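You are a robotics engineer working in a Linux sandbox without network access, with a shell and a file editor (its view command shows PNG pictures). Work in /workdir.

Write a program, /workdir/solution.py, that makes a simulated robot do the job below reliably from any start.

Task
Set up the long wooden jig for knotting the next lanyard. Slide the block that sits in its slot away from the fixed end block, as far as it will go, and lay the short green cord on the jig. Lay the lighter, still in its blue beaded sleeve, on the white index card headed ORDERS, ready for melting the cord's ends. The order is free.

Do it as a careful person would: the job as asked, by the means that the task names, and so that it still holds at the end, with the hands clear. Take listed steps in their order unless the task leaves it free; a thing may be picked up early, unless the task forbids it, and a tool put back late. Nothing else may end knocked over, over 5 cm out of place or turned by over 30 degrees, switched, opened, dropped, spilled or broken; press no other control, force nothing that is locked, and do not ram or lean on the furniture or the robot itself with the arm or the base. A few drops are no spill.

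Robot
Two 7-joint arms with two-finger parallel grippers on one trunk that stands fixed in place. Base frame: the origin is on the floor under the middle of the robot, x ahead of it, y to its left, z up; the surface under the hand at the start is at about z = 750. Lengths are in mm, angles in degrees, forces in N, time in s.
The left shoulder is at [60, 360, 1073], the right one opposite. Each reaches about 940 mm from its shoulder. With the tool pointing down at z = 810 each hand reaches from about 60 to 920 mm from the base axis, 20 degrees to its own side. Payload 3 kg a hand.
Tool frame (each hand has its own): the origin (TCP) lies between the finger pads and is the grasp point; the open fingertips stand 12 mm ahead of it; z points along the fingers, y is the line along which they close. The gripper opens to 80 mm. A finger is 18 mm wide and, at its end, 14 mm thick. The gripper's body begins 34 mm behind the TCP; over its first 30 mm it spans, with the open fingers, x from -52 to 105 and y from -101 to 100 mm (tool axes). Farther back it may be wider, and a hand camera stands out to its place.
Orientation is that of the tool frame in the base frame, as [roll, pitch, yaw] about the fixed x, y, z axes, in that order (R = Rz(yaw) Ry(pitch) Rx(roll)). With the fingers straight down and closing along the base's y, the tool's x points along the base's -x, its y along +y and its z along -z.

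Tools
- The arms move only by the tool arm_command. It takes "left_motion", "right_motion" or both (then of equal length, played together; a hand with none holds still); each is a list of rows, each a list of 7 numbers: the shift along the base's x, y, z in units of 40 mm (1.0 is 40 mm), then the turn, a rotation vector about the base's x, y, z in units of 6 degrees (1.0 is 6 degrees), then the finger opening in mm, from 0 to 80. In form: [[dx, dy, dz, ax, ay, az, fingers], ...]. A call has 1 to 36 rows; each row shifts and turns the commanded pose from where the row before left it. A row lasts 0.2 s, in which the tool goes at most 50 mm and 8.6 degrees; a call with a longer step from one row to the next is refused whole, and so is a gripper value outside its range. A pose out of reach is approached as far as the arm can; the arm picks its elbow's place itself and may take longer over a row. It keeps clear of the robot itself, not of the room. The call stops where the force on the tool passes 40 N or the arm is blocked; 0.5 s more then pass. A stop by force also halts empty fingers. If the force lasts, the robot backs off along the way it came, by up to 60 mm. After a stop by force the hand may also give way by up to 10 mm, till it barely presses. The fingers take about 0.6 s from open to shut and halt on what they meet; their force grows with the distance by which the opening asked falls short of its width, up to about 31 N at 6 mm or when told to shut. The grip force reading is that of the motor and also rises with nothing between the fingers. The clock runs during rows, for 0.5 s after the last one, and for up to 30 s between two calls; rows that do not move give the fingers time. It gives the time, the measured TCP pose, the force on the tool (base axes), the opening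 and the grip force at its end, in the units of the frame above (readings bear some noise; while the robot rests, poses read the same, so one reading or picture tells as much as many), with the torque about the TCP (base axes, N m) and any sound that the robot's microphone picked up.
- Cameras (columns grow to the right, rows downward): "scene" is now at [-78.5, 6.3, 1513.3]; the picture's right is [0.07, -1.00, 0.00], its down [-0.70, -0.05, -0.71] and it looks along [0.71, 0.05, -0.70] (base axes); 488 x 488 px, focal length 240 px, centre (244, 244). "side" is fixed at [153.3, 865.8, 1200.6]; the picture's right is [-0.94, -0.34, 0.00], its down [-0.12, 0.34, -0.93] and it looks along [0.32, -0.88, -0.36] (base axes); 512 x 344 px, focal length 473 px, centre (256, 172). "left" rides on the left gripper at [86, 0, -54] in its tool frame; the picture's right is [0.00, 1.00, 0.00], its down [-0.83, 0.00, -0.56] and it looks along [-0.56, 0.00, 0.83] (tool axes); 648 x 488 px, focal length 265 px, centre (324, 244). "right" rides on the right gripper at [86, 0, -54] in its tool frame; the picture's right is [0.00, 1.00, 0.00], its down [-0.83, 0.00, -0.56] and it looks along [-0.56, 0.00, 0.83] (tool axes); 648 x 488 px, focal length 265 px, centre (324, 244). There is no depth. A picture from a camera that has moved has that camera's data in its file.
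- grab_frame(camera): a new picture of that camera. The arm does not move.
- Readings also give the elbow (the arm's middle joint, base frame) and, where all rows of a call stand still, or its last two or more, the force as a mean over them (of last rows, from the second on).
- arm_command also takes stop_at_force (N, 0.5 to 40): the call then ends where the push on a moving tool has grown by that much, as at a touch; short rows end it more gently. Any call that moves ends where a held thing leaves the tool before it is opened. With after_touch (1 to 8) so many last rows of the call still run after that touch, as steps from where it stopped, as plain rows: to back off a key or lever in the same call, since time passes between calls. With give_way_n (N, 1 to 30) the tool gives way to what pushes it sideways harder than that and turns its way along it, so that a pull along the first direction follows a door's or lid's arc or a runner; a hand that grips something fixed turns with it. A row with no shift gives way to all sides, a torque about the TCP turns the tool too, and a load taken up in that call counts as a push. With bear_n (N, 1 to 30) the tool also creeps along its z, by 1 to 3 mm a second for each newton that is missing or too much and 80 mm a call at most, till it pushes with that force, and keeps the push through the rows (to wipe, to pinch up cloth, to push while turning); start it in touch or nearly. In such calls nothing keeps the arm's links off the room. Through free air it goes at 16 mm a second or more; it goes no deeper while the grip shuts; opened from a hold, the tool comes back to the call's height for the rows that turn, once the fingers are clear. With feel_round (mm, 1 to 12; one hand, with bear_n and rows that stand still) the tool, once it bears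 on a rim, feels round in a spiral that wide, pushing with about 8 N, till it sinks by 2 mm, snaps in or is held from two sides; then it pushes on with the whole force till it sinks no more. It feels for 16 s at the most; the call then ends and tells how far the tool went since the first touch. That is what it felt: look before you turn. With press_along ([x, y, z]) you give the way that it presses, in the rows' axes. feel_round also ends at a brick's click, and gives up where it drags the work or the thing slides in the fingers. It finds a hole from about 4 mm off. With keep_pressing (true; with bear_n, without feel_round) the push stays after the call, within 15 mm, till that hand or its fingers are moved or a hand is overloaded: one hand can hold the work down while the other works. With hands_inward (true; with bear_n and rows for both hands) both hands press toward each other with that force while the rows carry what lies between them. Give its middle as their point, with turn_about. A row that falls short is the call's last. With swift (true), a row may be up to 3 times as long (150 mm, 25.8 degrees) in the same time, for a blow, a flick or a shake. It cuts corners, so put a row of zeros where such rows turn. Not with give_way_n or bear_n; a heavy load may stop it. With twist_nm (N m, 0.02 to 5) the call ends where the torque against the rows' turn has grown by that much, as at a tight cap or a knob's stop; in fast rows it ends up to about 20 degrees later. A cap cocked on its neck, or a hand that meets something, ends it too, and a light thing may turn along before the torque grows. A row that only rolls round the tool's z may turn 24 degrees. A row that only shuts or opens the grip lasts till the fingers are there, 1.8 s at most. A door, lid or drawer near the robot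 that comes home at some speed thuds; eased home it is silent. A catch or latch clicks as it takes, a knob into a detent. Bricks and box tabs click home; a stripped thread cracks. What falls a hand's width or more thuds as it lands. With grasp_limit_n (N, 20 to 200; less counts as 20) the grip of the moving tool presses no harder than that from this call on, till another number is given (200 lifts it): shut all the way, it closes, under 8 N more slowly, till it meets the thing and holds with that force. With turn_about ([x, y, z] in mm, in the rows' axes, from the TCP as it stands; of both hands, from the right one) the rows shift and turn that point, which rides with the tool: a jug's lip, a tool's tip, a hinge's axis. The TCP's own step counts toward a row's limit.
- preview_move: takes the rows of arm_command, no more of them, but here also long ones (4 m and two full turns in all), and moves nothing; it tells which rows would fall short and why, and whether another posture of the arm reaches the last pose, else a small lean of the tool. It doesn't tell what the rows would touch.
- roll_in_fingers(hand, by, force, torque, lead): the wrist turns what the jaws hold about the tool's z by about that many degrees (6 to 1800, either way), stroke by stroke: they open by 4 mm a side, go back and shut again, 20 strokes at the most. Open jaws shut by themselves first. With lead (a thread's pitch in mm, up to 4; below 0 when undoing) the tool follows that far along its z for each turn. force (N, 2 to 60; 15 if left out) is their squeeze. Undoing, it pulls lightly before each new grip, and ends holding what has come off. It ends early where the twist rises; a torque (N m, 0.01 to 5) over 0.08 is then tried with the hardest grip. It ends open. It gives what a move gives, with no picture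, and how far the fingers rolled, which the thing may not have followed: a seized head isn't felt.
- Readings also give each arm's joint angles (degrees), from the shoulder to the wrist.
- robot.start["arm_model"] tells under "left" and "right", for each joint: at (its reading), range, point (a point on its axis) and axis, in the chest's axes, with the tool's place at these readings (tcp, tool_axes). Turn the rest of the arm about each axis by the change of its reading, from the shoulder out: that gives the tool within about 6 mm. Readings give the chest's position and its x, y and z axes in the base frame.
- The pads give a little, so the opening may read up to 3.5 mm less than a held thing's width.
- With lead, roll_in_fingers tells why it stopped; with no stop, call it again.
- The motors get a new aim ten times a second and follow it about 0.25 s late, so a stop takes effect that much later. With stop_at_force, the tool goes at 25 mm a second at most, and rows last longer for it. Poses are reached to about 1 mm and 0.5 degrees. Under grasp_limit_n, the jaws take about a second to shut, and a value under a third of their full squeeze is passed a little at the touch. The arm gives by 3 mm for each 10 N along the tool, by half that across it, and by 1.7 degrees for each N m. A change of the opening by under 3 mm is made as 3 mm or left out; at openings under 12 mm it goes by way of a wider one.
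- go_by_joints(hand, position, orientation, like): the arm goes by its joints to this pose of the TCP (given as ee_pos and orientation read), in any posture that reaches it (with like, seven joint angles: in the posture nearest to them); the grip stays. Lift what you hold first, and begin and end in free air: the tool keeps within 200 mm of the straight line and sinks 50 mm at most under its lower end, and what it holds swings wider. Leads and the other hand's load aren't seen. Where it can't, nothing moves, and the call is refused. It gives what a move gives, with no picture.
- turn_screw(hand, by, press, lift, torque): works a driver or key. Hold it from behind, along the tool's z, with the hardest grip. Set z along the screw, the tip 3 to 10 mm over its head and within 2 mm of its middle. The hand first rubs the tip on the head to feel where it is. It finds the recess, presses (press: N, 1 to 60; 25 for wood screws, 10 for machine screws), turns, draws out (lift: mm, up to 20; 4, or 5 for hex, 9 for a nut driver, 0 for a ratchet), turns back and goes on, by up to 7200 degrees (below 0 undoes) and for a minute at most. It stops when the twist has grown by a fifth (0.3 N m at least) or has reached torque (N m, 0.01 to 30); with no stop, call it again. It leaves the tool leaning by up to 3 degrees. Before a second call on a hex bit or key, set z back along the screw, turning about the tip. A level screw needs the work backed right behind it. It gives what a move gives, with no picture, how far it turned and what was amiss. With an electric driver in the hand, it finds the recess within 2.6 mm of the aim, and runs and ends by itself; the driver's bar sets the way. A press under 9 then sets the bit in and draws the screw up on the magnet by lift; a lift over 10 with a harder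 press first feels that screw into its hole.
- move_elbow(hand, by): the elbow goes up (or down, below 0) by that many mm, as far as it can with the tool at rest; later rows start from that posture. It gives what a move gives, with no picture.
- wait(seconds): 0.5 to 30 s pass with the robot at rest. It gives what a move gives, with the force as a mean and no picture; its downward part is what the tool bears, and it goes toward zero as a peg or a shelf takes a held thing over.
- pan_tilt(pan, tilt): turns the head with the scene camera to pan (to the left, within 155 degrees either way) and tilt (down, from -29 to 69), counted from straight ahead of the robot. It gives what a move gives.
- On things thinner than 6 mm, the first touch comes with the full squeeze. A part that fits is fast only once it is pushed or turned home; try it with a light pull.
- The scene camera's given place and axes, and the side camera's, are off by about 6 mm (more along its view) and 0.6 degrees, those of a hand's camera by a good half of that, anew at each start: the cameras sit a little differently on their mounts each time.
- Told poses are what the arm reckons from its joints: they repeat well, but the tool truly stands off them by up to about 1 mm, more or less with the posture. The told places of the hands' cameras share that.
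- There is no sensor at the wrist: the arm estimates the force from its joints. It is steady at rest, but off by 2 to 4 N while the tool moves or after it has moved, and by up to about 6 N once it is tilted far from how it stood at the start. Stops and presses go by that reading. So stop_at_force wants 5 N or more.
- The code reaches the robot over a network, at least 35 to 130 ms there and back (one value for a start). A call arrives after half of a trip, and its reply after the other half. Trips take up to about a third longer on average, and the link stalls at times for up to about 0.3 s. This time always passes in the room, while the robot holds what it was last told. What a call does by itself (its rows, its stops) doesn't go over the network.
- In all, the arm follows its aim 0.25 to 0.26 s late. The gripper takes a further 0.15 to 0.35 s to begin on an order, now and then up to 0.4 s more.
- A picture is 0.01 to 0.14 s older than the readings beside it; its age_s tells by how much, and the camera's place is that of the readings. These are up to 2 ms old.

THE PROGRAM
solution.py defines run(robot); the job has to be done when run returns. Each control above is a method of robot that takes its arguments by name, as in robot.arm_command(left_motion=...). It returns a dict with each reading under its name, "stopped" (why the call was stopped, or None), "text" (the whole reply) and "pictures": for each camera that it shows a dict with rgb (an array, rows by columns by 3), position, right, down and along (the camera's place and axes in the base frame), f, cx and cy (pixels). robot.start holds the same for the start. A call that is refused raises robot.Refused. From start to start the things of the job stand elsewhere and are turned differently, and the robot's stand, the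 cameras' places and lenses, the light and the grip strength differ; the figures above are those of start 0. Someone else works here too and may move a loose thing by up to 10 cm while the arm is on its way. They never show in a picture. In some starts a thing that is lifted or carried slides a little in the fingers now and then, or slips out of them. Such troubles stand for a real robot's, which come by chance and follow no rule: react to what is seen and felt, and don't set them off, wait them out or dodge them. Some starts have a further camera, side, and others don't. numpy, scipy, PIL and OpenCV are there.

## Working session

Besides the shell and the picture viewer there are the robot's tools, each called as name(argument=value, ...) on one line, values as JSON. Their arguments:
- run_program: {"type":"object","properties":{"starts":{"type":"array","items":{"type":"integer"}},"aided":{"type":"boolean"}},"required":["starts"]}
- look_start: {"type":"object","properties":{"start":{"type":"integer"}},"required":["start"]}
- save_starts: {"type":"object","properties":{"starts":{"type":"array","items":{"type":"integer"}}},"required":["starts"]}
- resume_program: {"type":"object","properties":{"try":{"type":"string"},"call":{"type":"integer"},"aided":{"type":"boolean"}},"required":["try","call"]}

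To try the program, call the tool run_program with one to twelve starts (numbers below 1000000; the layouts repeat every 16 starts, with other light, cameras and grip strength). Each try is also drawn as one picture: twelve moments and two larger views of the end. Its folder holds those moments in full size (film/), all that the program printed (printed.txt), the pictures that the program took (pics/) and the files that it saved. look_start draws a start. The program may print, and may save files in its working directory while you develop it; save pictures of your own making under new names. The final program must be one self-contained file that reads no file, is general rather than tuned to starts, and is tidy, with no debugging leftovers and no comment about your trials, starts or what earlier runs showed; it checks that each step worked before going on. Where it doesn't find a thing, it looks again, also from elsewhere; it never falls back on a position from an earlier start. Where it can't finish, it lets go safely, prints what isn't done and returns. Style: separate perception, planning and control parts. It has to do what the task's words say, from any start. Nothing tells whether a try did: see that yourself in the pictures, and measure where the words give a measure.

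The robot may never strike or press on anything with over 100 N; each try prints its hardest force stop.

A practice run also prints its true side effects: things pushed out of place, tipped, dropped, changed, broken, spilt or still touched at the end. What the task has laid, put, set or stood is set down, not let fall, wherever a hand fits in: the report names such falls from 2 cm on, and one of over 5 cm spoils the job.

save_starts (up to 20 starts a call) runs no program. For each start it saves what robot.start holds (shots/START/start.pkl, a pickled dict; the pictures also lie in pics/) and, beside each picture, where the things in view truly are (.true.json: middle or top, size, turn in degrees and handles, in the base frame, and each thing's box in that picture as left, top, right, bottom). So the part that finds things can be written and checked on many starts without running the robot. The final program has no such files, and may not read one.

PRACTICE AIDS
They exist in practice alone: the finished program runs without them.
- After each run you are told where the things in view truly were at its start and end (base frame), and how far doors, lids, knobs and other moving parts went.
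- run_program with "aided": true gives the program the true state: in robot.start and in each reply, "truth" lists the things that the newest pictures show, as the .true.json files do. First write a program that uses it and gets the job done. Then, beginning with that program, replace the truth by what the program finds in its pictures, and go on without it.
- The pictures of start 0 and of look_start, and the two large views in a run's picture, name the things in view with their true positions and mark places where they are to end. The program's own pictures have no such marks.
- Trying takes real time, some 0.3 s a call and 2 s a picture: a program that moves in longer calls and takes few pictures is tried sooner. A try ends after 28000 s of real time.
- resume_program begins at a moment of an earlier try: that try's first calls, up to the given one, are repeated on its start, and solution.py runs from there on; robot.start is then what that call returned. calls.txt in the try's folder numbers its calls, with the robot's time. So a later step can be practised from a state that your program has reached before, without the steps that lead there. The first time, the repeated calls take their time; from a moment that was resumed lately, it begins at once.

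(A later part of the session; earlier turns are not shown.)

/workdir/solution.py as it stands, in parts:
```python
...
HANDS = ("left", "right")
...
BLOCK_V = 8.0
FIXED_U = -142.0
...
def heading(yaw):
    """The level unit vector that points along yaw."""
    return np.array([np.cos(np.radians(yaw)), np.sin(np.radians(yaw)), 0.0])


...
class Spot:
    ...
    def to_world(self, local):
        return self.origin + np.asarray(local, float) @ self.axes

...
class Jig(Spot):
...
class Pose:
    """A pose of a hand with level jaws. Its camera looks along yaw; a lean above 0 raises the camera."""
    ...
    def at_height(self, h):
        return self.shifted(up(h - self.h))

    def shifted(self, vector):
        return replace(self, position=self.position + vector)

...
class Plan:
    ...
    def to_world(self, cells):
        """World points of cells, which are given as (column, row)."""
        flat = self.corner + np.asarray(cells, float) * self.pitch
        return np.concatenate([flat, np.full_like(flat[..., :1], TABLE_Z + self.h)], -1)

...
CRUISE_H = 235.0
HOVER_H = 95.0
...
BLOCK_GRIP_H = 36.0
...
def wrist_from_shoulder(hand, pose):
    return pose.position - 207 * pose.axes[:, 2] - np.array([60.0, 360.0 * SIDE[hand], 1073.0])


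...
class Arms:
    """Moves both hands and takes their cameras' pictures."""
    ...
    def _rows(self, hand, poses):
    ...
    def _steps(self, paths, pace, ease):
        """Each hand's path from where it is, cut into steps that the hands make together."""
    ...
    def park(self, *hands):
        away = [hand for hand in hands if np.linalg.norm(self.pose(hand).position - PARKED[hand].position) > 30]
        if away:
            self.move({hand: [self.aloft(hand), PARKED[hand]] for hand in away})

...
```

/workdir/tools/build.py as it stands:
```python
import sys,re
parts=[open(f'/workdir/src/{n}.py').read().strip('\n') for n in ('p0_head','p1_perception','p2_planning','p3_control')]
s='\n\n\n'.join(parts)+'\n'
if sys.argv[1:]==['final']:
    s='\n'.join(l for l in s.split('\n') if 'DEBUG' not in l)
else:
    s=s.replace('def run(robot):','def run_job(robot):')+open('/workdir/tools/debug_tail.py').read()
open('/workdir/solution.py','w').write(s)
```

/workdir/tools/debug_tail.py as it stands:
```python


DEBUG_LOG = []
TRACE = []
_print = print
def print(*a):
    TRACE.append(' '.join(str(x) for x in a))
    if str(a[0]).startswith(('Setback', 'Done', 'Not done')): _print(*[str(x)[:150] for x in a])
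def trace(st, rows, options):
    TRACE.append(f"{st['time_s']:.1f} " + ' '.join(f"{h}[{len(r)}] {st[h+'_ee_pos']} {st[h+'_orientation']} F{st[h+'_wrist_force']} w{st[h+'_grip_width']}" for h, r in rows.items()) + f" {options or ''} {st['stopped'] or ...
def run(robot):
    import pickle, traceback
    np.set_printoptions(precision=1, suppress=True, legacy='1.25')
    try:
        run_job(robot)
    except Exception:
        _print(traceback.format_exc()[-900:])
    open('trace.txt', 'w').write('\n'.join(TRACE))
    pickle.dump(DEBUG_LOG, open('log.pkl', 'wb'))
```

```bash
cd /workdir; python3 tools/build.py; cat >> solution.py <<'E'

def run(robot):
    a = Arms(robot); a.park(*HANDS); out = []
    for (x, y) in ((305, -84), (305, -184), (280, -140)):
        jig = Jig(x, y, 95, 12.7)
        for hl in (-20, -12, 0, 10, 20):
            g = Pose(jig.to_world([FIXED_U, BLOCK_V, BLOCK_GRIP_H]), jig.yaw, hl)
            path = [g.shifted(-70 * heading(g.yaw)).at_height(CRUISE_H), g.at_height(HOVER_H), g]
            sp = [round(np.hypot(np.hypot(*w[:2]) - 88, w[2])) for w in [wrist_from_shoulder('right', q) for q in path]]
            st = a._steps({'right': path}, 330., lambda p: p)
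            r = robot.preview_move(right_motion=a._rows('right', st['right']))
            out.append(f"{x},{y} lean {hl} {sp} n{len(st['right'])} {r['text'][:170]}")
    jig = Jig(305, -84, 95, 12.7)
    for hl, pl in ((-12, -12), (-6, -12), (0, -12), (0, 0), (5, -15), (10, -20), (15, -25)):
        g = {'right': Pose(jig.to_world([FIXED_U, BLOCK_V, BLOCK_GRIP_H]), jig.yaw, hl), 'left': Pose(jig.to_world([12.7, BLOCK_V, BLOCK_GRIP_H]), jig.yaw + 180, pl)}
        st = a._steps({h: [q.shifted(-70 * heading(q.yaw)).at_height(CRUISE_H), q.at_height(HOVER_H), q] for h, q in g.items()}, 330., lambda p: p)
        r = robot.preview_move(**{h + '_motion': a._rows(h, p) for h, p in st.items()})
        out.append(f"both {hl} {pl} n{len(st['right'])} {r['text'][:300]}")
    open('trace.txt', 'w').write('\n'.join(out))
E
```

```text
(no output)
```

run_program(starts=[23], aided=true)

```text
start 23: the program ran to its end; ended at 6 s after 23 calls; force stops 0; side effects: none; picture: runs/010_start23/film.png
truly, at the start (base frame, mm): lighter middle [729.0, -147.0, 758.0], turned 130.0 degrees; index card middle [524.0, 294.0, 751.0], turned 6.0 degrees; sliding block middle [296.0, -72.0, 780.0], slid to 0.0 (shut 0.0, open 102.0); paracord offcut middle [532.0, -51.0, 752.0]; bracelet jig middle [305.0, -84.0, 780.0], turned 95.0 degrees; paracord middle [653.0, -215.0, 753.0]; shaker lid middle [706.0, 298.0, 831.0], turned -70.0 degrees; salt dial middle [707.0, 298.0, 830.0], turned to 0.0 degrees (shut 0.0, open 90.0); shaker lid middle [677.0, 335.0, 831.0], turned -52.0 degrees; pepper dial middle [676.0, 336.0, 830.0], turned to 90.0 degrees (shut 0.0, open 90.0); beaded sleeve middle [725.0, -151.0, 758.0], turned 130.0 degrees; paracord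 middle [630.0, 253.0, 753.0]; salt shaker middle [706.0, 298.0, 791.0], turned -70.0 degrees; pepper shaker middle [677.0, 335.0, 791.0], turned -52.0 degrees; candle lid middle [800.0, -300.0, 791.0], turned -90.0 degrees; left sunglasses arm middle [746.0, 126.0, 773.0], turned to -0.0 degrees (shut 0.0, open 82.0)
truly, at the end (base frame, mm): lighter middle [729.0, -147.0, 758.0], turned 130.0 degrees; index card middle [524.0, 294.0, 751.0], turned 6.0 degrees; sliding block middle [296.0, -72.0, 780.0], slid to 0.0 (shut 0.0, open 102.0); paracord offcut middle [532.0, -51.0, 752.0]; bracelet jig middle [305.0, -84.0, 780.0], turned 95.0 degrees; shaker lid middle [677.0, 335.0, 831.0], turned -52.0 degrees; pepper dial middle [676.0, 336.0, 830.0], turned to 90.0 degrees (shut 0.0, open 90.0); pepper shaker middle [677.0, 335.0, 791.0], turned -52.0 degrees; black plunger middle [624.0, -572.0, 756.0], slid to -0.0 (shut 0.0, open 4.0); paracord offcut middle [566.0, 626.0, 752.0]; shaker lid middle [706.0, 298.0, 831.0], turned -70.0 degrees; salt dial middle [707.0, 298.0, 830.0], turned to 0.0 degrees (shut 0.0, open 90.0); cord lock middle [635.0, -569.0, 756.0], turned -75.0 degrees; paracord middle [630.0, 253.0, 753.0]; salt shaker middle [706.0, 298.0, 791.0], turned -70.0 degrees; paracord middle [653.0, -215.0, 753.0]
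truly, parts that move: sliding block slides from 0 (shut) to 102 (open) mm: 0 at the start, 0 to 0 on the way, 0 at the end; salt dial turns from 0 (shut) to 90 (open) degrees: 0 at the start, 0 to 0 on the way, 0 at the end; pepper dial turns from 0 (shut) to 90 (open) degrees: 90 at the start, 90 to 90 on the way, 90 at the end; left sunglasses arm turns from 0 (shut) to 82 (open) degrees: -0 at the start, -0 to -0 on the way, -0 at the end; black plunger slides from 0 (shut) to 4 (open) mm: -0 at the start, -0 to -0 on the way, -0 at the end
```

```bash
cd /workdir; cat runs/010_start23/trace.txt | sed 's/hand would fall short/SHORT/g; s/another posture of the arm reaches the last pose/ALT/g'
```

```text
305,-84 lean -20 [204, 178, 198] n4 every row is in reach
305,-84 lean -12 [207, 183, 200] n4 every row is in reach
305,-84 lean 0 [212, 196, 211] n4 every row is in reach
305,-84 lean 10 [217, 212, 227] n4 every row is in reach
305,-84 lean 20 [223, 232, 248] n4 every row is in reach
305,-184 lean -20 [222, 173, 194] n4 every row is in reach
305,-184 lean -12 [216, 167, 186] n4 right SHORT: row 3 (row 3: joint 2, 4 at its end (1 is at the shoulder); short by 40.0 mm and 0.0 degrees; another posture of the arm reaches the last pos
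305,-184 lean 0 [208, 165, 182] n4 right SHORT: row 3, 4 (row 3: joint 2, 4 at its end (1 is at the shoulder); short by 69.0 mm and 0.0 degrees; another posture of the arm reaches the last 
305,-184 lean 10 [201, 170, 187] n4 right SHORT: row 3, 4 (row 3: joint 2, 4 at its end (1 is at the shoulder); short by 79.0 mm and 0.0 degrees; another posture of the arm reaches the last 
305,-184 lean 20 [195, 180, 199] n4 right SHORT: row 3, 4 (row 3: the arm would meet the robot's body; short by 112.0 mm and 0.0 degrees; ALT)
280,-140 lean -20 [190, 147, 170] n4 right SHORT: row 3, 4 (row 3: joint 2, 4 at its end (1 is at the shoulder); short by 107.0 mm and 0.0 degrees; another posture of the arm reaches the last
280,-140 lean -12 [188, 145, 166] n4 right SHORT: row 3, 4 (row 3: joint 2, 4 at its end (1 is at the shoulder); short by 118.0 mm and 0.0 degrees; another posture of the arm reaches the last
280,-140 lean 0 [186, 151, 170] n4 right SHORT: row 3, 4 (row 3: the arm would meet the robot's body; short by 145.0 mm and 0.0 degrees; ALT)
280,-140 lean 10 [184, 163, 181] n4 right SHORT: row 3, 4 (row 3: the arm would meet the robot's body; short by 143.0 mm and 0.0 degrees; ALT)
280,-140 lean 20 [184, 179, 199] n4 right SHORT: row 3, 4 (row 3: the arm would meet the robot's body; short by 123.0 mm and 0.0 degrees; ALT)
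both -12 -12 n4 every row is in reach
both -6 -12 n4 every row is in reach
both 0 -12 n4 right SHORT: row 4 (row 4: the arm would meet the other arm; short by 36.0 mm and 0.0 degrees; ALT)
both 0 0 n4 left SHORT: row 3 (row 3: the arm would meet the other arm; short by 31.0 mm and 0.0 degrees; ALT)
right SHORT: row 3 (row 3: the arm would meet the other arm; short by 31.0 mm and 0.0 degrees; another posture of the arm re
both 5 -15 n4 every row is in reach
both 10 -20 n4 every row is in reach
both 15 -25 n4 every row is in reach
```

```bash
cd /workdir && wc -l src/*.py && cat src/p0_head.py && cat src/p2_planning.py
```

```text
  224 src/p0_head.py
  577 src/p1_perception.py
  292 src/p2_planning.py
  467 src/p3_control.py
 1560 total
"""Set up the lanyard jig and lay the lighter on the ORDERS card.

One hand holds the jig by its fixed block while the other slides the moving block to its stop.
The green cord is laid along the board, and the lighter is put on the card, by way of a free
place on the table where one arm cannot reach both.  Everything is found in the hand cameras'
pictures, looked at again just before it is touched, and checked once the hand has left.

Lengths are in mm, angles in degrees, forces in N.  Heights called h count from the table top.
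"""
from contextlib import suppress
from dataclasses import dataclass, replace
from functools import cached_property, lru_cache, partial
from itertools import islice, product

import cv2
import numpy as np
from scipy import ndimage, sparse
from scipy.optimize import least_squares
from scipy.sparse.csgraph import dijkstra
from scipy.spatial import Delaunay
from scipy.spatial.transform import Rotation

# ======================================================================================
# Sizes of the robot and of the things, and plain geometry
# ======================================================================================

TABLE_Z = 750.0
HANDS = ("left", "right")
SIDE = {"left": 1.0, "right": -1.0}
OPEN = 80.0
FINGERTIP = 12.0
FINGER_HALF_WIDTH = 9.0
CAMERA_AT = np.array([86.8, 0.0, -52.7])
CAMERA_AXES = np.array([[0.0, 1.0, 0.0], [-0.827, 0.0, -0.5622], [-0.5622, 0.0, 0.827]])

# The jig's frame: u runs from the fixed block to the slider, v across (the ruler lies at v < 0).
BOARD = (330.0, 80.0, 16.0)
BLOCK = (30.0, 50.0, 28.0)
BLOCK_TOP = BOARD[2] + BLOCK[2]
PIN_TOP = 60.0
BLOCK_V = 8.0
FIXED_U = -142.0
SLIDER_STOP_U = 114.3
RULER = (-141.5, 141.5, -37.0, -19.5)
TRACK = (-50.0, 157.0, 4.0, 12.0)

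CARD = (127.0, 76.0)
SLEEVE = (69.0, 29.0, 16.0)
LIGHTER = (92.0, 30.0)  # room for the sleeve with the lighter's head at either end
CORD_LENGTH = 255.0
CORD_RADIUS = 2.0


def other_hand(hand):
    return HANDS[1 - HANDS.index(hand)]


def heading(yaw):
    """The level unit vector that points along yaw."""
    return np.array([np.cos(np.radians(yaw)), np.sin(np.radians(yaw)), 0.0])


def bearing(vector):
    return float(np.degrees(np.arctan2(vector[1], vector[0])))


def wrap(angle, period=360.0):
    return (angle + period / 2) % period - period / 2


def up(dz):
    return np.array([0.0, 0.0, dz])


def box(x, y, z):
    """An axis-parallel box as its low and its high corner."""
    return np.sort(np.array([x, y, z], float), axis=1).T


def box_points(corners, step):
    """A grid that fills a box."""
    axes = [np.linspace(a, b, int(np.ceil((b - a) / step)) + 1) for a, b in corners.T]
    return np.stack(np.meshgrid(*axes, indexing="ij"), -1).reshape(-1, 3)


def finger_boxes(opening):
    """Both fingers in the tool frame."""
    half = opening / 2
    return [box((-w, w), (side * (half + inner), side * (half + outer)), z) for side in (1, -1)
            for w, inner, outer, z in ((9, 0, 15, (-5, FINGERTIP)), (10, 4, 22, (-14, -5)),
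                                       (11, 4, 28, (-34, -14)))]


def body_boxes():
    """The gripper's body, its camera and the wrist in the tool frame."""
    return [box((-22, 22), (-101, 101), (-50, -34)), box((-52, 34), (-101, 101), (-105, -50)),
            box((66, 107), (-20, 20), (-80, -34)), box((34, 80), (-8, 8), (-105, -60)),
            box((-55, 55), (-55, 55), (-210, -105))]


@dataclass(frozen=True)
class Spot:
    """Where a thing lies on the table and how it is turned."""
    x: float
    y: float
    yaw: float

    @property
    def axes(self):
        return np.array([heading(self.yaw), heading(self.yaw + 90), up(1)])

    @property
    def origin(self):
        return np.array([self.x, self.y, TABLE_Z])

    def to_world(self, local):
        return self.origin + np.asarray(local, float) @ self.axes

    def to_local(self, world):
        return (np.asarray(world, float) - self.origin) @ self.axes.T

    def footprint(self, size):
        """World points that cover a rectangle of that size round the spot."""
        return self.to_world(box_points(box((-size[0] / 2, size[0] / 2), (-size[1] / 2, size[1] / 2), (0, 0)), 6.0))

    def overhang(self, size, points):
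        """How far each world point lies outside a rectangle of that size round the spot."""
        return (np.abs(self.to_local(points)[:, :2]) - np.array(size[:2]) / 2).max(1)

    def shift_to(self, other, reach):
        """How far apart the two spots are for points up to reach from the middle."""
        turn = np.radians(abs(wrap(other.yaw - self.yaw, 180)))
        return float(np.linalg.norm(other.origin - self.origin) + turn * reach)


@dataclass(frozen=True)
class Jig(Spot):
    slider_u: float = 0.0

    def boxes(self, pins=False):
        """The board and the blocks in the jig's frame."""
        parts = [box((-BOARD[0] / 2, BOARD[0] / 2), (-BOARD[1] / 2, BOARD[1] / 2), (0, BOARD[2]))]
        for u in (FIXED_U, self.slider_u):
            parts.append(box((u - BLOCK[0] / 2, u + BLOCK[0] / 2),
                             (BLOCK_V - BLOCK[1] / 2, BLOCK_V + BLOCK[1] / 2), (BOARD[2], BLOCK_TOP)))
            if pins:
                parts.append(box((u - 4, u + 4), (BLOCK_V - 4, BLOCK_V + 4), (BLOCK_TOP, PIN_TOP)))
        return parts

    @cached_property
    def tops(self):
        """World points that cover the jig's upper faces."""
        faces = [np.array([[*low[:2], high[2]], high]) for low, high in self.boxes(pins=True)]
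        return self.to_world(np.concatenate([box_points(face, 6.0) for face in faces]))


@dataclass(frozen=True)
class Cord:
    """The cord's centre line, evenly sampled."""
    points: np.ndarray

    @property
    def stations(self):
        return np.r_[0.0, np.cumsum(np.linalg.norm(np.diff(self.points[:, :2], axis=0), axis=1))]

    @property
    def length(self):
        return float(self.stations[-1])

    def at(self, offset):
        """The point that lies offset along the cord from its middle."""
        return np.array([np.interp(self.length / 2 + offset, self.stations, c) for c in self.points.T])

    def yaw_at(self, offset):
        return bearing(self.at(offset + 15) - self.at(offset - 15))

    def nearest(self, point):
        return self.points[np.linalg.norm((self.points - point)[:, :2], axis=1).argmin()]

    def gaps_to(self, other):
        return [np.linalg.norm((other.nearest(point) - point)[:2]) for point in self.points]




@dataclass(frozen=True)
class Pose:
    """A pose of a hand with level jaws. Its camera looks along yaw; a lean above 0 raises the camera."""
    position: np.ndarray
    yaw: float
    lean: float = 0.0

    @cached_property
    def axes(self):
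        return Rotation.from_euler("yz", [self.lean, self.yaw], degrees=True).as_matrix() * [-1, 1, -1]

    @property
    def h(self):
        return float(self.position[2] - TABLE_Z)

    @property
    def spot(self):
        return Spot(*self.position[:2], self.yaw)

    def at_height(self, h):
        return self.shifted(up(h - self.h))

    def shifted(self, vector):
        return replace(self, position=self.position + vector)

    def carried(self, before, after):
        """This pose, moved along with a thing that has shifted a little."""
        turn = wrap(after.yaw - before.yaw, 180)
        position = replace(after, yaw=before.yaw + turn).to_world(before.to_local(self.position))
        return Pose(position, self.yaw + turn, self.lean)

    def way_to(self, other):
        """The length of the move to another pose; a degree counts for as long as it takes."""
        return max(np.linalg.norm(other.position - self.position),
                   5.6 * np.hypot(other.yaw - self.yaw, other.lean - self.lean))

    def towards(self, other, part):
        return Pose(self.position + part * (other.position - self.position),
                    self.yaw + part * (other.yaw - self.yaw), self.lean + part * (other.lean - self.lean))
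# ======================================================================================
# Planning
# ======================================================================================

CRUISE_H = 235.0
HOVER_H = 95.0
CORD_CARRY_H = 130.0
CORD_OPENING = 30.0
SLEEVE_OPENING = 52.0
BLOCK_GRIP_H = 36.0
PARKED = {hand: Pose(np.array([420.0, 420.0 * SIDE[hand], TABLE_Z + CRUISE_H]), 0.0) for hand in HANDS}
VANTAGES = [((x, y), yaw) for yaw in (0, 50, -50) for x in (480, 760) for y in (-130, 260)] + [
    ((420, -420), 0), ((420, 520), 0), ((760, -420), 0), ((760, 520), 0)]


# ---- Reach and clearance -------------------------------------------------------------

def wrist_from_shoulder(hand, pose):
    return pose.position - 207 * pose.axes[:, 2] - np.array([60.0, 360.0 * SIDE[hand], 1073.0])


def wrist_turn(hand, pose):
    """The last joint's angle from the middle of its range."""
    return wrap(pose.yaw - bearing(wrist_from_shoulder(hand, pose)) + 45 * SIDE[hand])


def wound(hand, pose):
    """The same pose with its yaw counted the way the wrist has to wind to get there."""
    return replace(pose, yaw=bearing(wrist_from_shoulder(hand, pose)) - 45 * SIDE[hand] + wrist_turn(hand, pose))


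def strain(hand, *poses):
    """0 where all the poses are in easy reach, rising near its limits, infinite beyond them."""
    slack = np.inf
    for pose in poses:
        x, y, z = wrist_from_shoulder(hand, pose)
        span = np.hypot(np.hypot(x, y) - 88, z)
        slack = min(slack, 716 - span, span - 210, 2 * (160 - abs(wrist_turn(hand, pose))))
    return np.inf if slack < 0 else max(50 - slack, 0.0)


def by_cost(options):
    """The plans of (cost, plan) pairs that are possible at all, cheapest first."""
    return [plan for cost, plan in sorted(options, key=lambda option: option[0]) if np.isfinite(cost)]


def touch_height(lean):
    """How high the TCP stands over a surface that the fingertips touch."""
    return FINGERTIP * np.cos(np.radians(lean)) + 0.8 * FINGER_HALF_WIDTH * abs(np.sin(np.radians(lean)))


def gap_to_jig(pose, opening, jig):
    if jig is None:
        return np.inf
    local = (jig.tops - pose.position) @ pose.axes
    local = local[np.linalg.norm(local, axis=1) < 170]
    return min(np.linalg.norm(local - np.clip(local, *part), axis=1).min(initial=np.inf)
               for part in finger_boxes(opening) + body_boxes())


@lru_cache(maxsize=None)
def hand_points(opening):
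    fingers = np.concatenate([box_points(part, 7.0) for part in finger_boxes(opening)])
    return fingers, np.concatenate([box_points(part, 14.0) for part in body_boxes()])


def is_clear(pose, opening, jig, clutter, margin):
    """Whether the body keeps margin from everything; the fingers keep half of it."""
    fingers, body = (pose.position + points @ pose.axes.T for points in hand_points(opening))
    return (body[:, 2].min() > TABLE_Z + 8 and clutter.clears(fingers, margin / 2)
            and clutter.clears(body - up(margin / 3), margin) and gap_to_jig(pose, opening, jig) > margin / 2)


# ---- Looking -------------------------------------------------------------------------

def look_pose(target, yaw, lean):
    """The pose at cruising height from which a place on the table shows a little above the picture's middle."""
    pose = Pose(np.array([target[0], target[1], TABLE_Z + CRUISE_H]), yaw, lean)
    camera = pose.axes @ CAMERA_AT
    ahead = (CRUISE_H + camera[2]) * np.tan(np.radians(26 - lean))
    return pose.shifted(-camera * [1, 1, 0] - ahead * heading(yaw))


def plan_looks(target, yaws, now):
    """(hand, pose) pairs for looking at a place, steep and handy ones first. now: the hands' poses."""
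    options = []
    for hand, yaw, lean in product(HANDS, yaws, (22, 10, 0)):
        pose = wound(hand, look_pose(target, yaw, lean))
        way = np.linalg.norm(pose.position - now[hand].position) / 20 + abs(pose.yaw - now[hand].yaw) / 10
        options.append((strain(hand, pose) + 2 * (22 - lean) + way, (hand, pose)))
    return by_cost(options)


# ---- The slider ----------------------------------------------------------------------

@dataclass(frozen=True)
class SlidePlan:
    """One hand holds the fixed block while the other pulls the slider; their cameras point apart."""
    puller: str
    lean: float

    def grips(self, jig):
        return {other_hand(self.puller): Pose(jig.to_world([FIXED_U, BLOCK_V, BLOCK_GRIP_H]), jig.yaw, self.lean),
                self.puller: Pose(jig.to_world([jig.slider_u, BLOCK_V, BLOCK_GRIP_H]), jig.yaw + 180, self.lean)}

    def paths(self, jig):
        """For each hand: where it waits aloft, where it hovers, where it grips and where it ends."""
        ends = self.grips(replace(jig, slider_u=SLIDER_STOP_U + 5))
        return {hand: [grip.shifted(-70 * heading(grip.yaw)).at_height(CRUISE_H), grip.at_height(HOVER_H), grip, ends[hand]]
                for hand, grip in self.grips(jig).items()}


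def plan_slide(jig):
    options = []
    for puller, lean in product(HANDS, (-12, -6, 0)):
        plan = SlidePlan(puller, lean)
        crossed = max(-SIDE[puller] * heading(jig.yaw)[1], 0)
        cost = sum(strain(hand, *path) for hand, path in plan.paths(jig).items())
        options.append((cost + 3 * (lean + 12) + 400 * crossed, plan))
    return by_cost(options)


# ---- Carrying ------------------------------------------------------------------------

@dataclass(frozen=True)
class Carry:
    """A hand takes a thing at grasp, carries it through the poses of route and lets go at release."""
    hand: str
    grasp: Pose
    route: tuple
    release: Pose
    offset: float = 0.0  # where the thing is held, from its middle along the hand's yaw
    final: bool = True  # whether the thing is then where the task wants it

    @property
    def path(self):
        return [self.grasp.at_height(CRUISE_H), self.grasp, *self.route, self.release]


# ---- The cord ------------------------------------------------------------------------

def cord_lay(jig, flipped, offset, lean):
    """The poses that stand the hanging cord's ends beside the blocks and tip its arch onto the board."""
    u = 8.0 + (-offset if flipped else offset)
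    yaw = jig.yaw - 2.4 + (180 if flipped else 0)
    last = BOARD[2] + touch_height(lean) + 3
    return [Pose(jig.to_world([u, v, h]), yaw, lean)
            for v, h in ((-25, CORD_CARRY_H), (-25, 66), (-21, 51), (-14, 39), (-6, last))]


def plan_lay(hand, grasp, offset, jig):
    """Ways to lay a cord that is held like this, as (cost, carry) pairs."""
    for flipped in (False, True):
        *route, release = cord_lay(jig, flipped, offset, grasp.lean)
        turn = abs(wound(hand, release).yaw - wound(hand, grasp).yaw)
        cost = strain(hand, grasp, route[0], release) + turn / 10 + 15 * flipped
        if np.isfinite(cost) and gap_to_jig(release, CORD_OPENING, jig) > 2.5:
            yield cost, Carry(hand, grasp, (grasp.at_height(CORD_CARRY_H), *route), release, offset)


def cord_grasps(cord, offsets):
    """(cost, grasp, offset along the hand's yaw) for pinching the cord at these places."""
    for offset, flipped, lean, skew in product(offsets, (False, True), (0, 10, -8), (0, 12, -12, 24, -24)):
        position = cord.at(offset) + up(touch_height(lean) + 1 - CORD_RADIUS)
        grasp = Pose(position, cord.yaw_at(offset) + 180 * flipped + skew, lean)
        yield 2 * abs(offset) + 3 * abs(lean) + 2 * abs(skew), grasp, -offset if flipped else offset


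def plan_cord(cord, jig, clutter):
    """Ways to lay the cord on the jig, best first; after them, ways to move it into the open."""
    for margin in (14, 6):
        grasps = [option for option in cord_grasps(cord, (0, 10, -10, 20, -20))
                  if is_clear(option[1], CORD_OPENING, jig, clutter, margin)]
        best = sorted(grasps, key=lambda option: option[0])[:24]
        yield from by_cost((cost + more, carry) for cost, grasp, offset in best for hand in HANDS
                           for more, carry in plan_lay(hand, grasp, offset, jig))[:3]
    yield from plan_cord_shift(cord, jig, clutter)


def plan_cord_shift(cord, jig, clutter):
    """Ways to lift the cord wherever the fingers fit and to put it down on open table."""
    grasps = sorted(cord_grasps(cord, range(-100, 101, 20)), key=lambda option: option[0])
    grasps = (option for option in grasps if is_clear(option[1], CORD_OPENING, jig, clutter, 6))
    shifts = [r * heading(a) for r in range(40, 201, 40) for a in range(0, 360, 30)]
    for _, grasp, offset in islice(grasps, 12):
        for shift, hand in product(shifts, HANDS):
            release = grasp.shifted(shift).at_height(touch_height(grasp.lean) + 1)
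            middle = Spot(*(release.position - offset * heading(release.yaw))[:2], release.yaw)
            bed = middle.footprint((CORD_LENGTH, 40))
            if (np.isfinite(strain(hand, grasp, release)) and middle.x > jig.x and clutter.clears(bed, 4)
                    and jig.overhang(BOARD, bed).min() > 25 and is_clear(release, CORD_OPENING, jig, clutter, 14)):
                route = (grasp.at_height(CORD_CARRY_H), release.at_height(CORD_CARRY_H))
                yield Carry(hand, grasp, route, release, offset, final=False)
                break


# ---- The lighter ---------------------------------------------------------------------

def sleeve_pose(spot, flipped, lean):
    return Pose(spot.origin + up(touch_height(lean) + 2), spot.yaw + 180 * flipped, lean)


def sleeve_grasps(lighter):
    """(cost, hand, grasp) for every grasp across the sleeve that is in reach."""
    for hand, flipped, lean in product(HANDS, (False, True), (0, -10, 10, 18, 25, 32, 40)):
        grasp = sleeve_pose(lighter, flipped, lean)
        cost = strain(hand, grasp, grasp.at_height(CRUISE_H)) + max(lean, -3 * lean)
        if np.isfinite(cost):
            yield cost, hand, grasp


def card_releases(hand, grasp, card):
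    """(cost, release) for the ways in which the lighter lies wholly on the card."""
    for flipped, skew in product((False, True), (0, 15, -15, 28, -28)):
        release = sleeve_pose(replace(card, yaw=card.yaw + skew), flipped, grasp.lean)
        turn = abs(wound(hand, release).yaw - wound(hand, grasp).yaw)
        yield strain(hand, release) + abs(skew) + turn / 10, release


def low_route(hand, grasp, release, lift, jig, clutter, margin):
    """A way from grasp to release, lift above them, that keeps the hand and the lighter off everything."""
    first, last = (wound(hand, pose).shifted(up(lift)) for pose in (grasp, release))
    for detour in ((), (first.shifted(-120 * heading(bearing(first.position))),)):
        route = (first, *detour, last)
        poses = [a.towards(b, part) for a, b in zip(route, route[1:]) for part in np.linspace(0, 1, 16)]
        loads = (pose.spot.footprint(LIGHTER) + up(lift - 4) for pose in poses)
        if (all(clutter.clears(load, margin / 3) for load in loads) and np.isfinite(strain(hand, *poses))
                and all(is_clear(pose, SLEEVE[1], jig, clutter, margin) for pose in poses)):
            return route
    return None


def relay_spots(lighter, card, jig, clutter):
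    """Bare places among the lighter, the card and the jig; such places are surely on the table."""
    corners = [lighter.footprint(SLEEVE), card.footprint(CARD)] + ([jig.origin[None]] if jig else [])
    region = Delaunay(np.concatenate(corners)[:, :2])
    for x, y in product(np.arange(300, 900, 20.0), np.arange(-400, 500, 20.0)):
        bed = Spot(x, y, 0.0).footprint((100, 100))
        if (region.find_simplex([x, y]) >= 0 and clutter.clears(bed, 0) and card.overhang(CARD, bed).min() > 0
                and (jig is None or jig.overhang(BOARD, bed).min() > 0)):
            yield Spot(x, y, 0.0)


def relay_releases(hand, grasp, spots, card):
    """(cost, release) for leaving the lighter where the other hand takes it up with ease."""
    other = other_hand(hand)
    for spot, turn in product(spots, (0, 45, -45, 90, -90)):
        release = sleeve_pose(replace(spot, yaw=grasp.yaw + turn), False, grasp.lean)
        onward = min(strain(other, sleeve_pose(replace(spot, yaw=release.yaw), flipped, 0)) for flipped in (False, True))
        way = np.linalg.norm(spot.origin - grasp.position) + 0.5 * np.linalg.norm(spot.origin - card.origin)
        yield strain(hand, release) + 2 * onward + abs(turn) / 3 + way / 20, release


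def lighter_ways(lighter, card, spots, fits):
    """(hand, grasp, release, whether on the card), best first. fits: whether the hand has room in a pose."""
    grasps = [option for option in sorted(sleeve_grasps(lighter), key=lambda option: option[0]) if fits(option[2])]
    direct = [(cost + more, (hand, grasp, release, True)) for cost, hand, grasp in grasps
              for more, release in card_releases(hand, grasp, card)]
    relayed = [(cost + more + 80, (hand, grasp, release, False)) for cost, hand, grasp in grasps[:3]
               for more, release in relay_releases(hand, grasp, spots, card)]
    for hand, grasp, release, final in by_cost(direct + relayed):
        taken_up = [replace(release, yaw=release.yaw + turn, lean=0) for turn in (0, 180)]
        if fits(release) and (final or all(map(fits, taken_up))):
            yield hand, grasp, release, final


def plan_lighter(lighter, card, jig, clutter):
    """Ways to carry the lighter, low and roomy ones first: onto the card, or else within the other hand's reach."""
    spots = list(relay_spots(lighter, card, jig, clutter))
    for margin, lifts in ((20, (32, 44)), (12, (32, 44, 70)), (6, (44, 70, 120, 210))):
        fits = partial(is_clear, opening=SLEEVE_OPENING, jig=jig, clutter=clutter, margin=margin)
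        ways = list(islice(lighter_ways(lighter, card, spots, fits), 16))
        for lift, (hand, grasp, release, final) in product(lifts, ways):
            route = low_route(hand, grasp, release, lift, jig, clutter, margin)
            if route:
                yield Carry(hand, grasp, route, release, final=final)


# ---- What counts as done -------------------------------------------------------------

def slider_is_out(jig):
    return jig.slider_u > SLIDER_STOP_U - 4.5


def cord_is_on_jig(cord, jig):
    if cord is None or cord.length < 0.85 * CORD_LENGTH:
        return False
    return bool(jig.overhang(BOARD, cord.points).max() < 1)


def lighter_is_on_card(lighter, card):
    return lighter is not None and bool(card.overhang(CARD, lighter.footprint(SLEEVE)).max() < 1)
```

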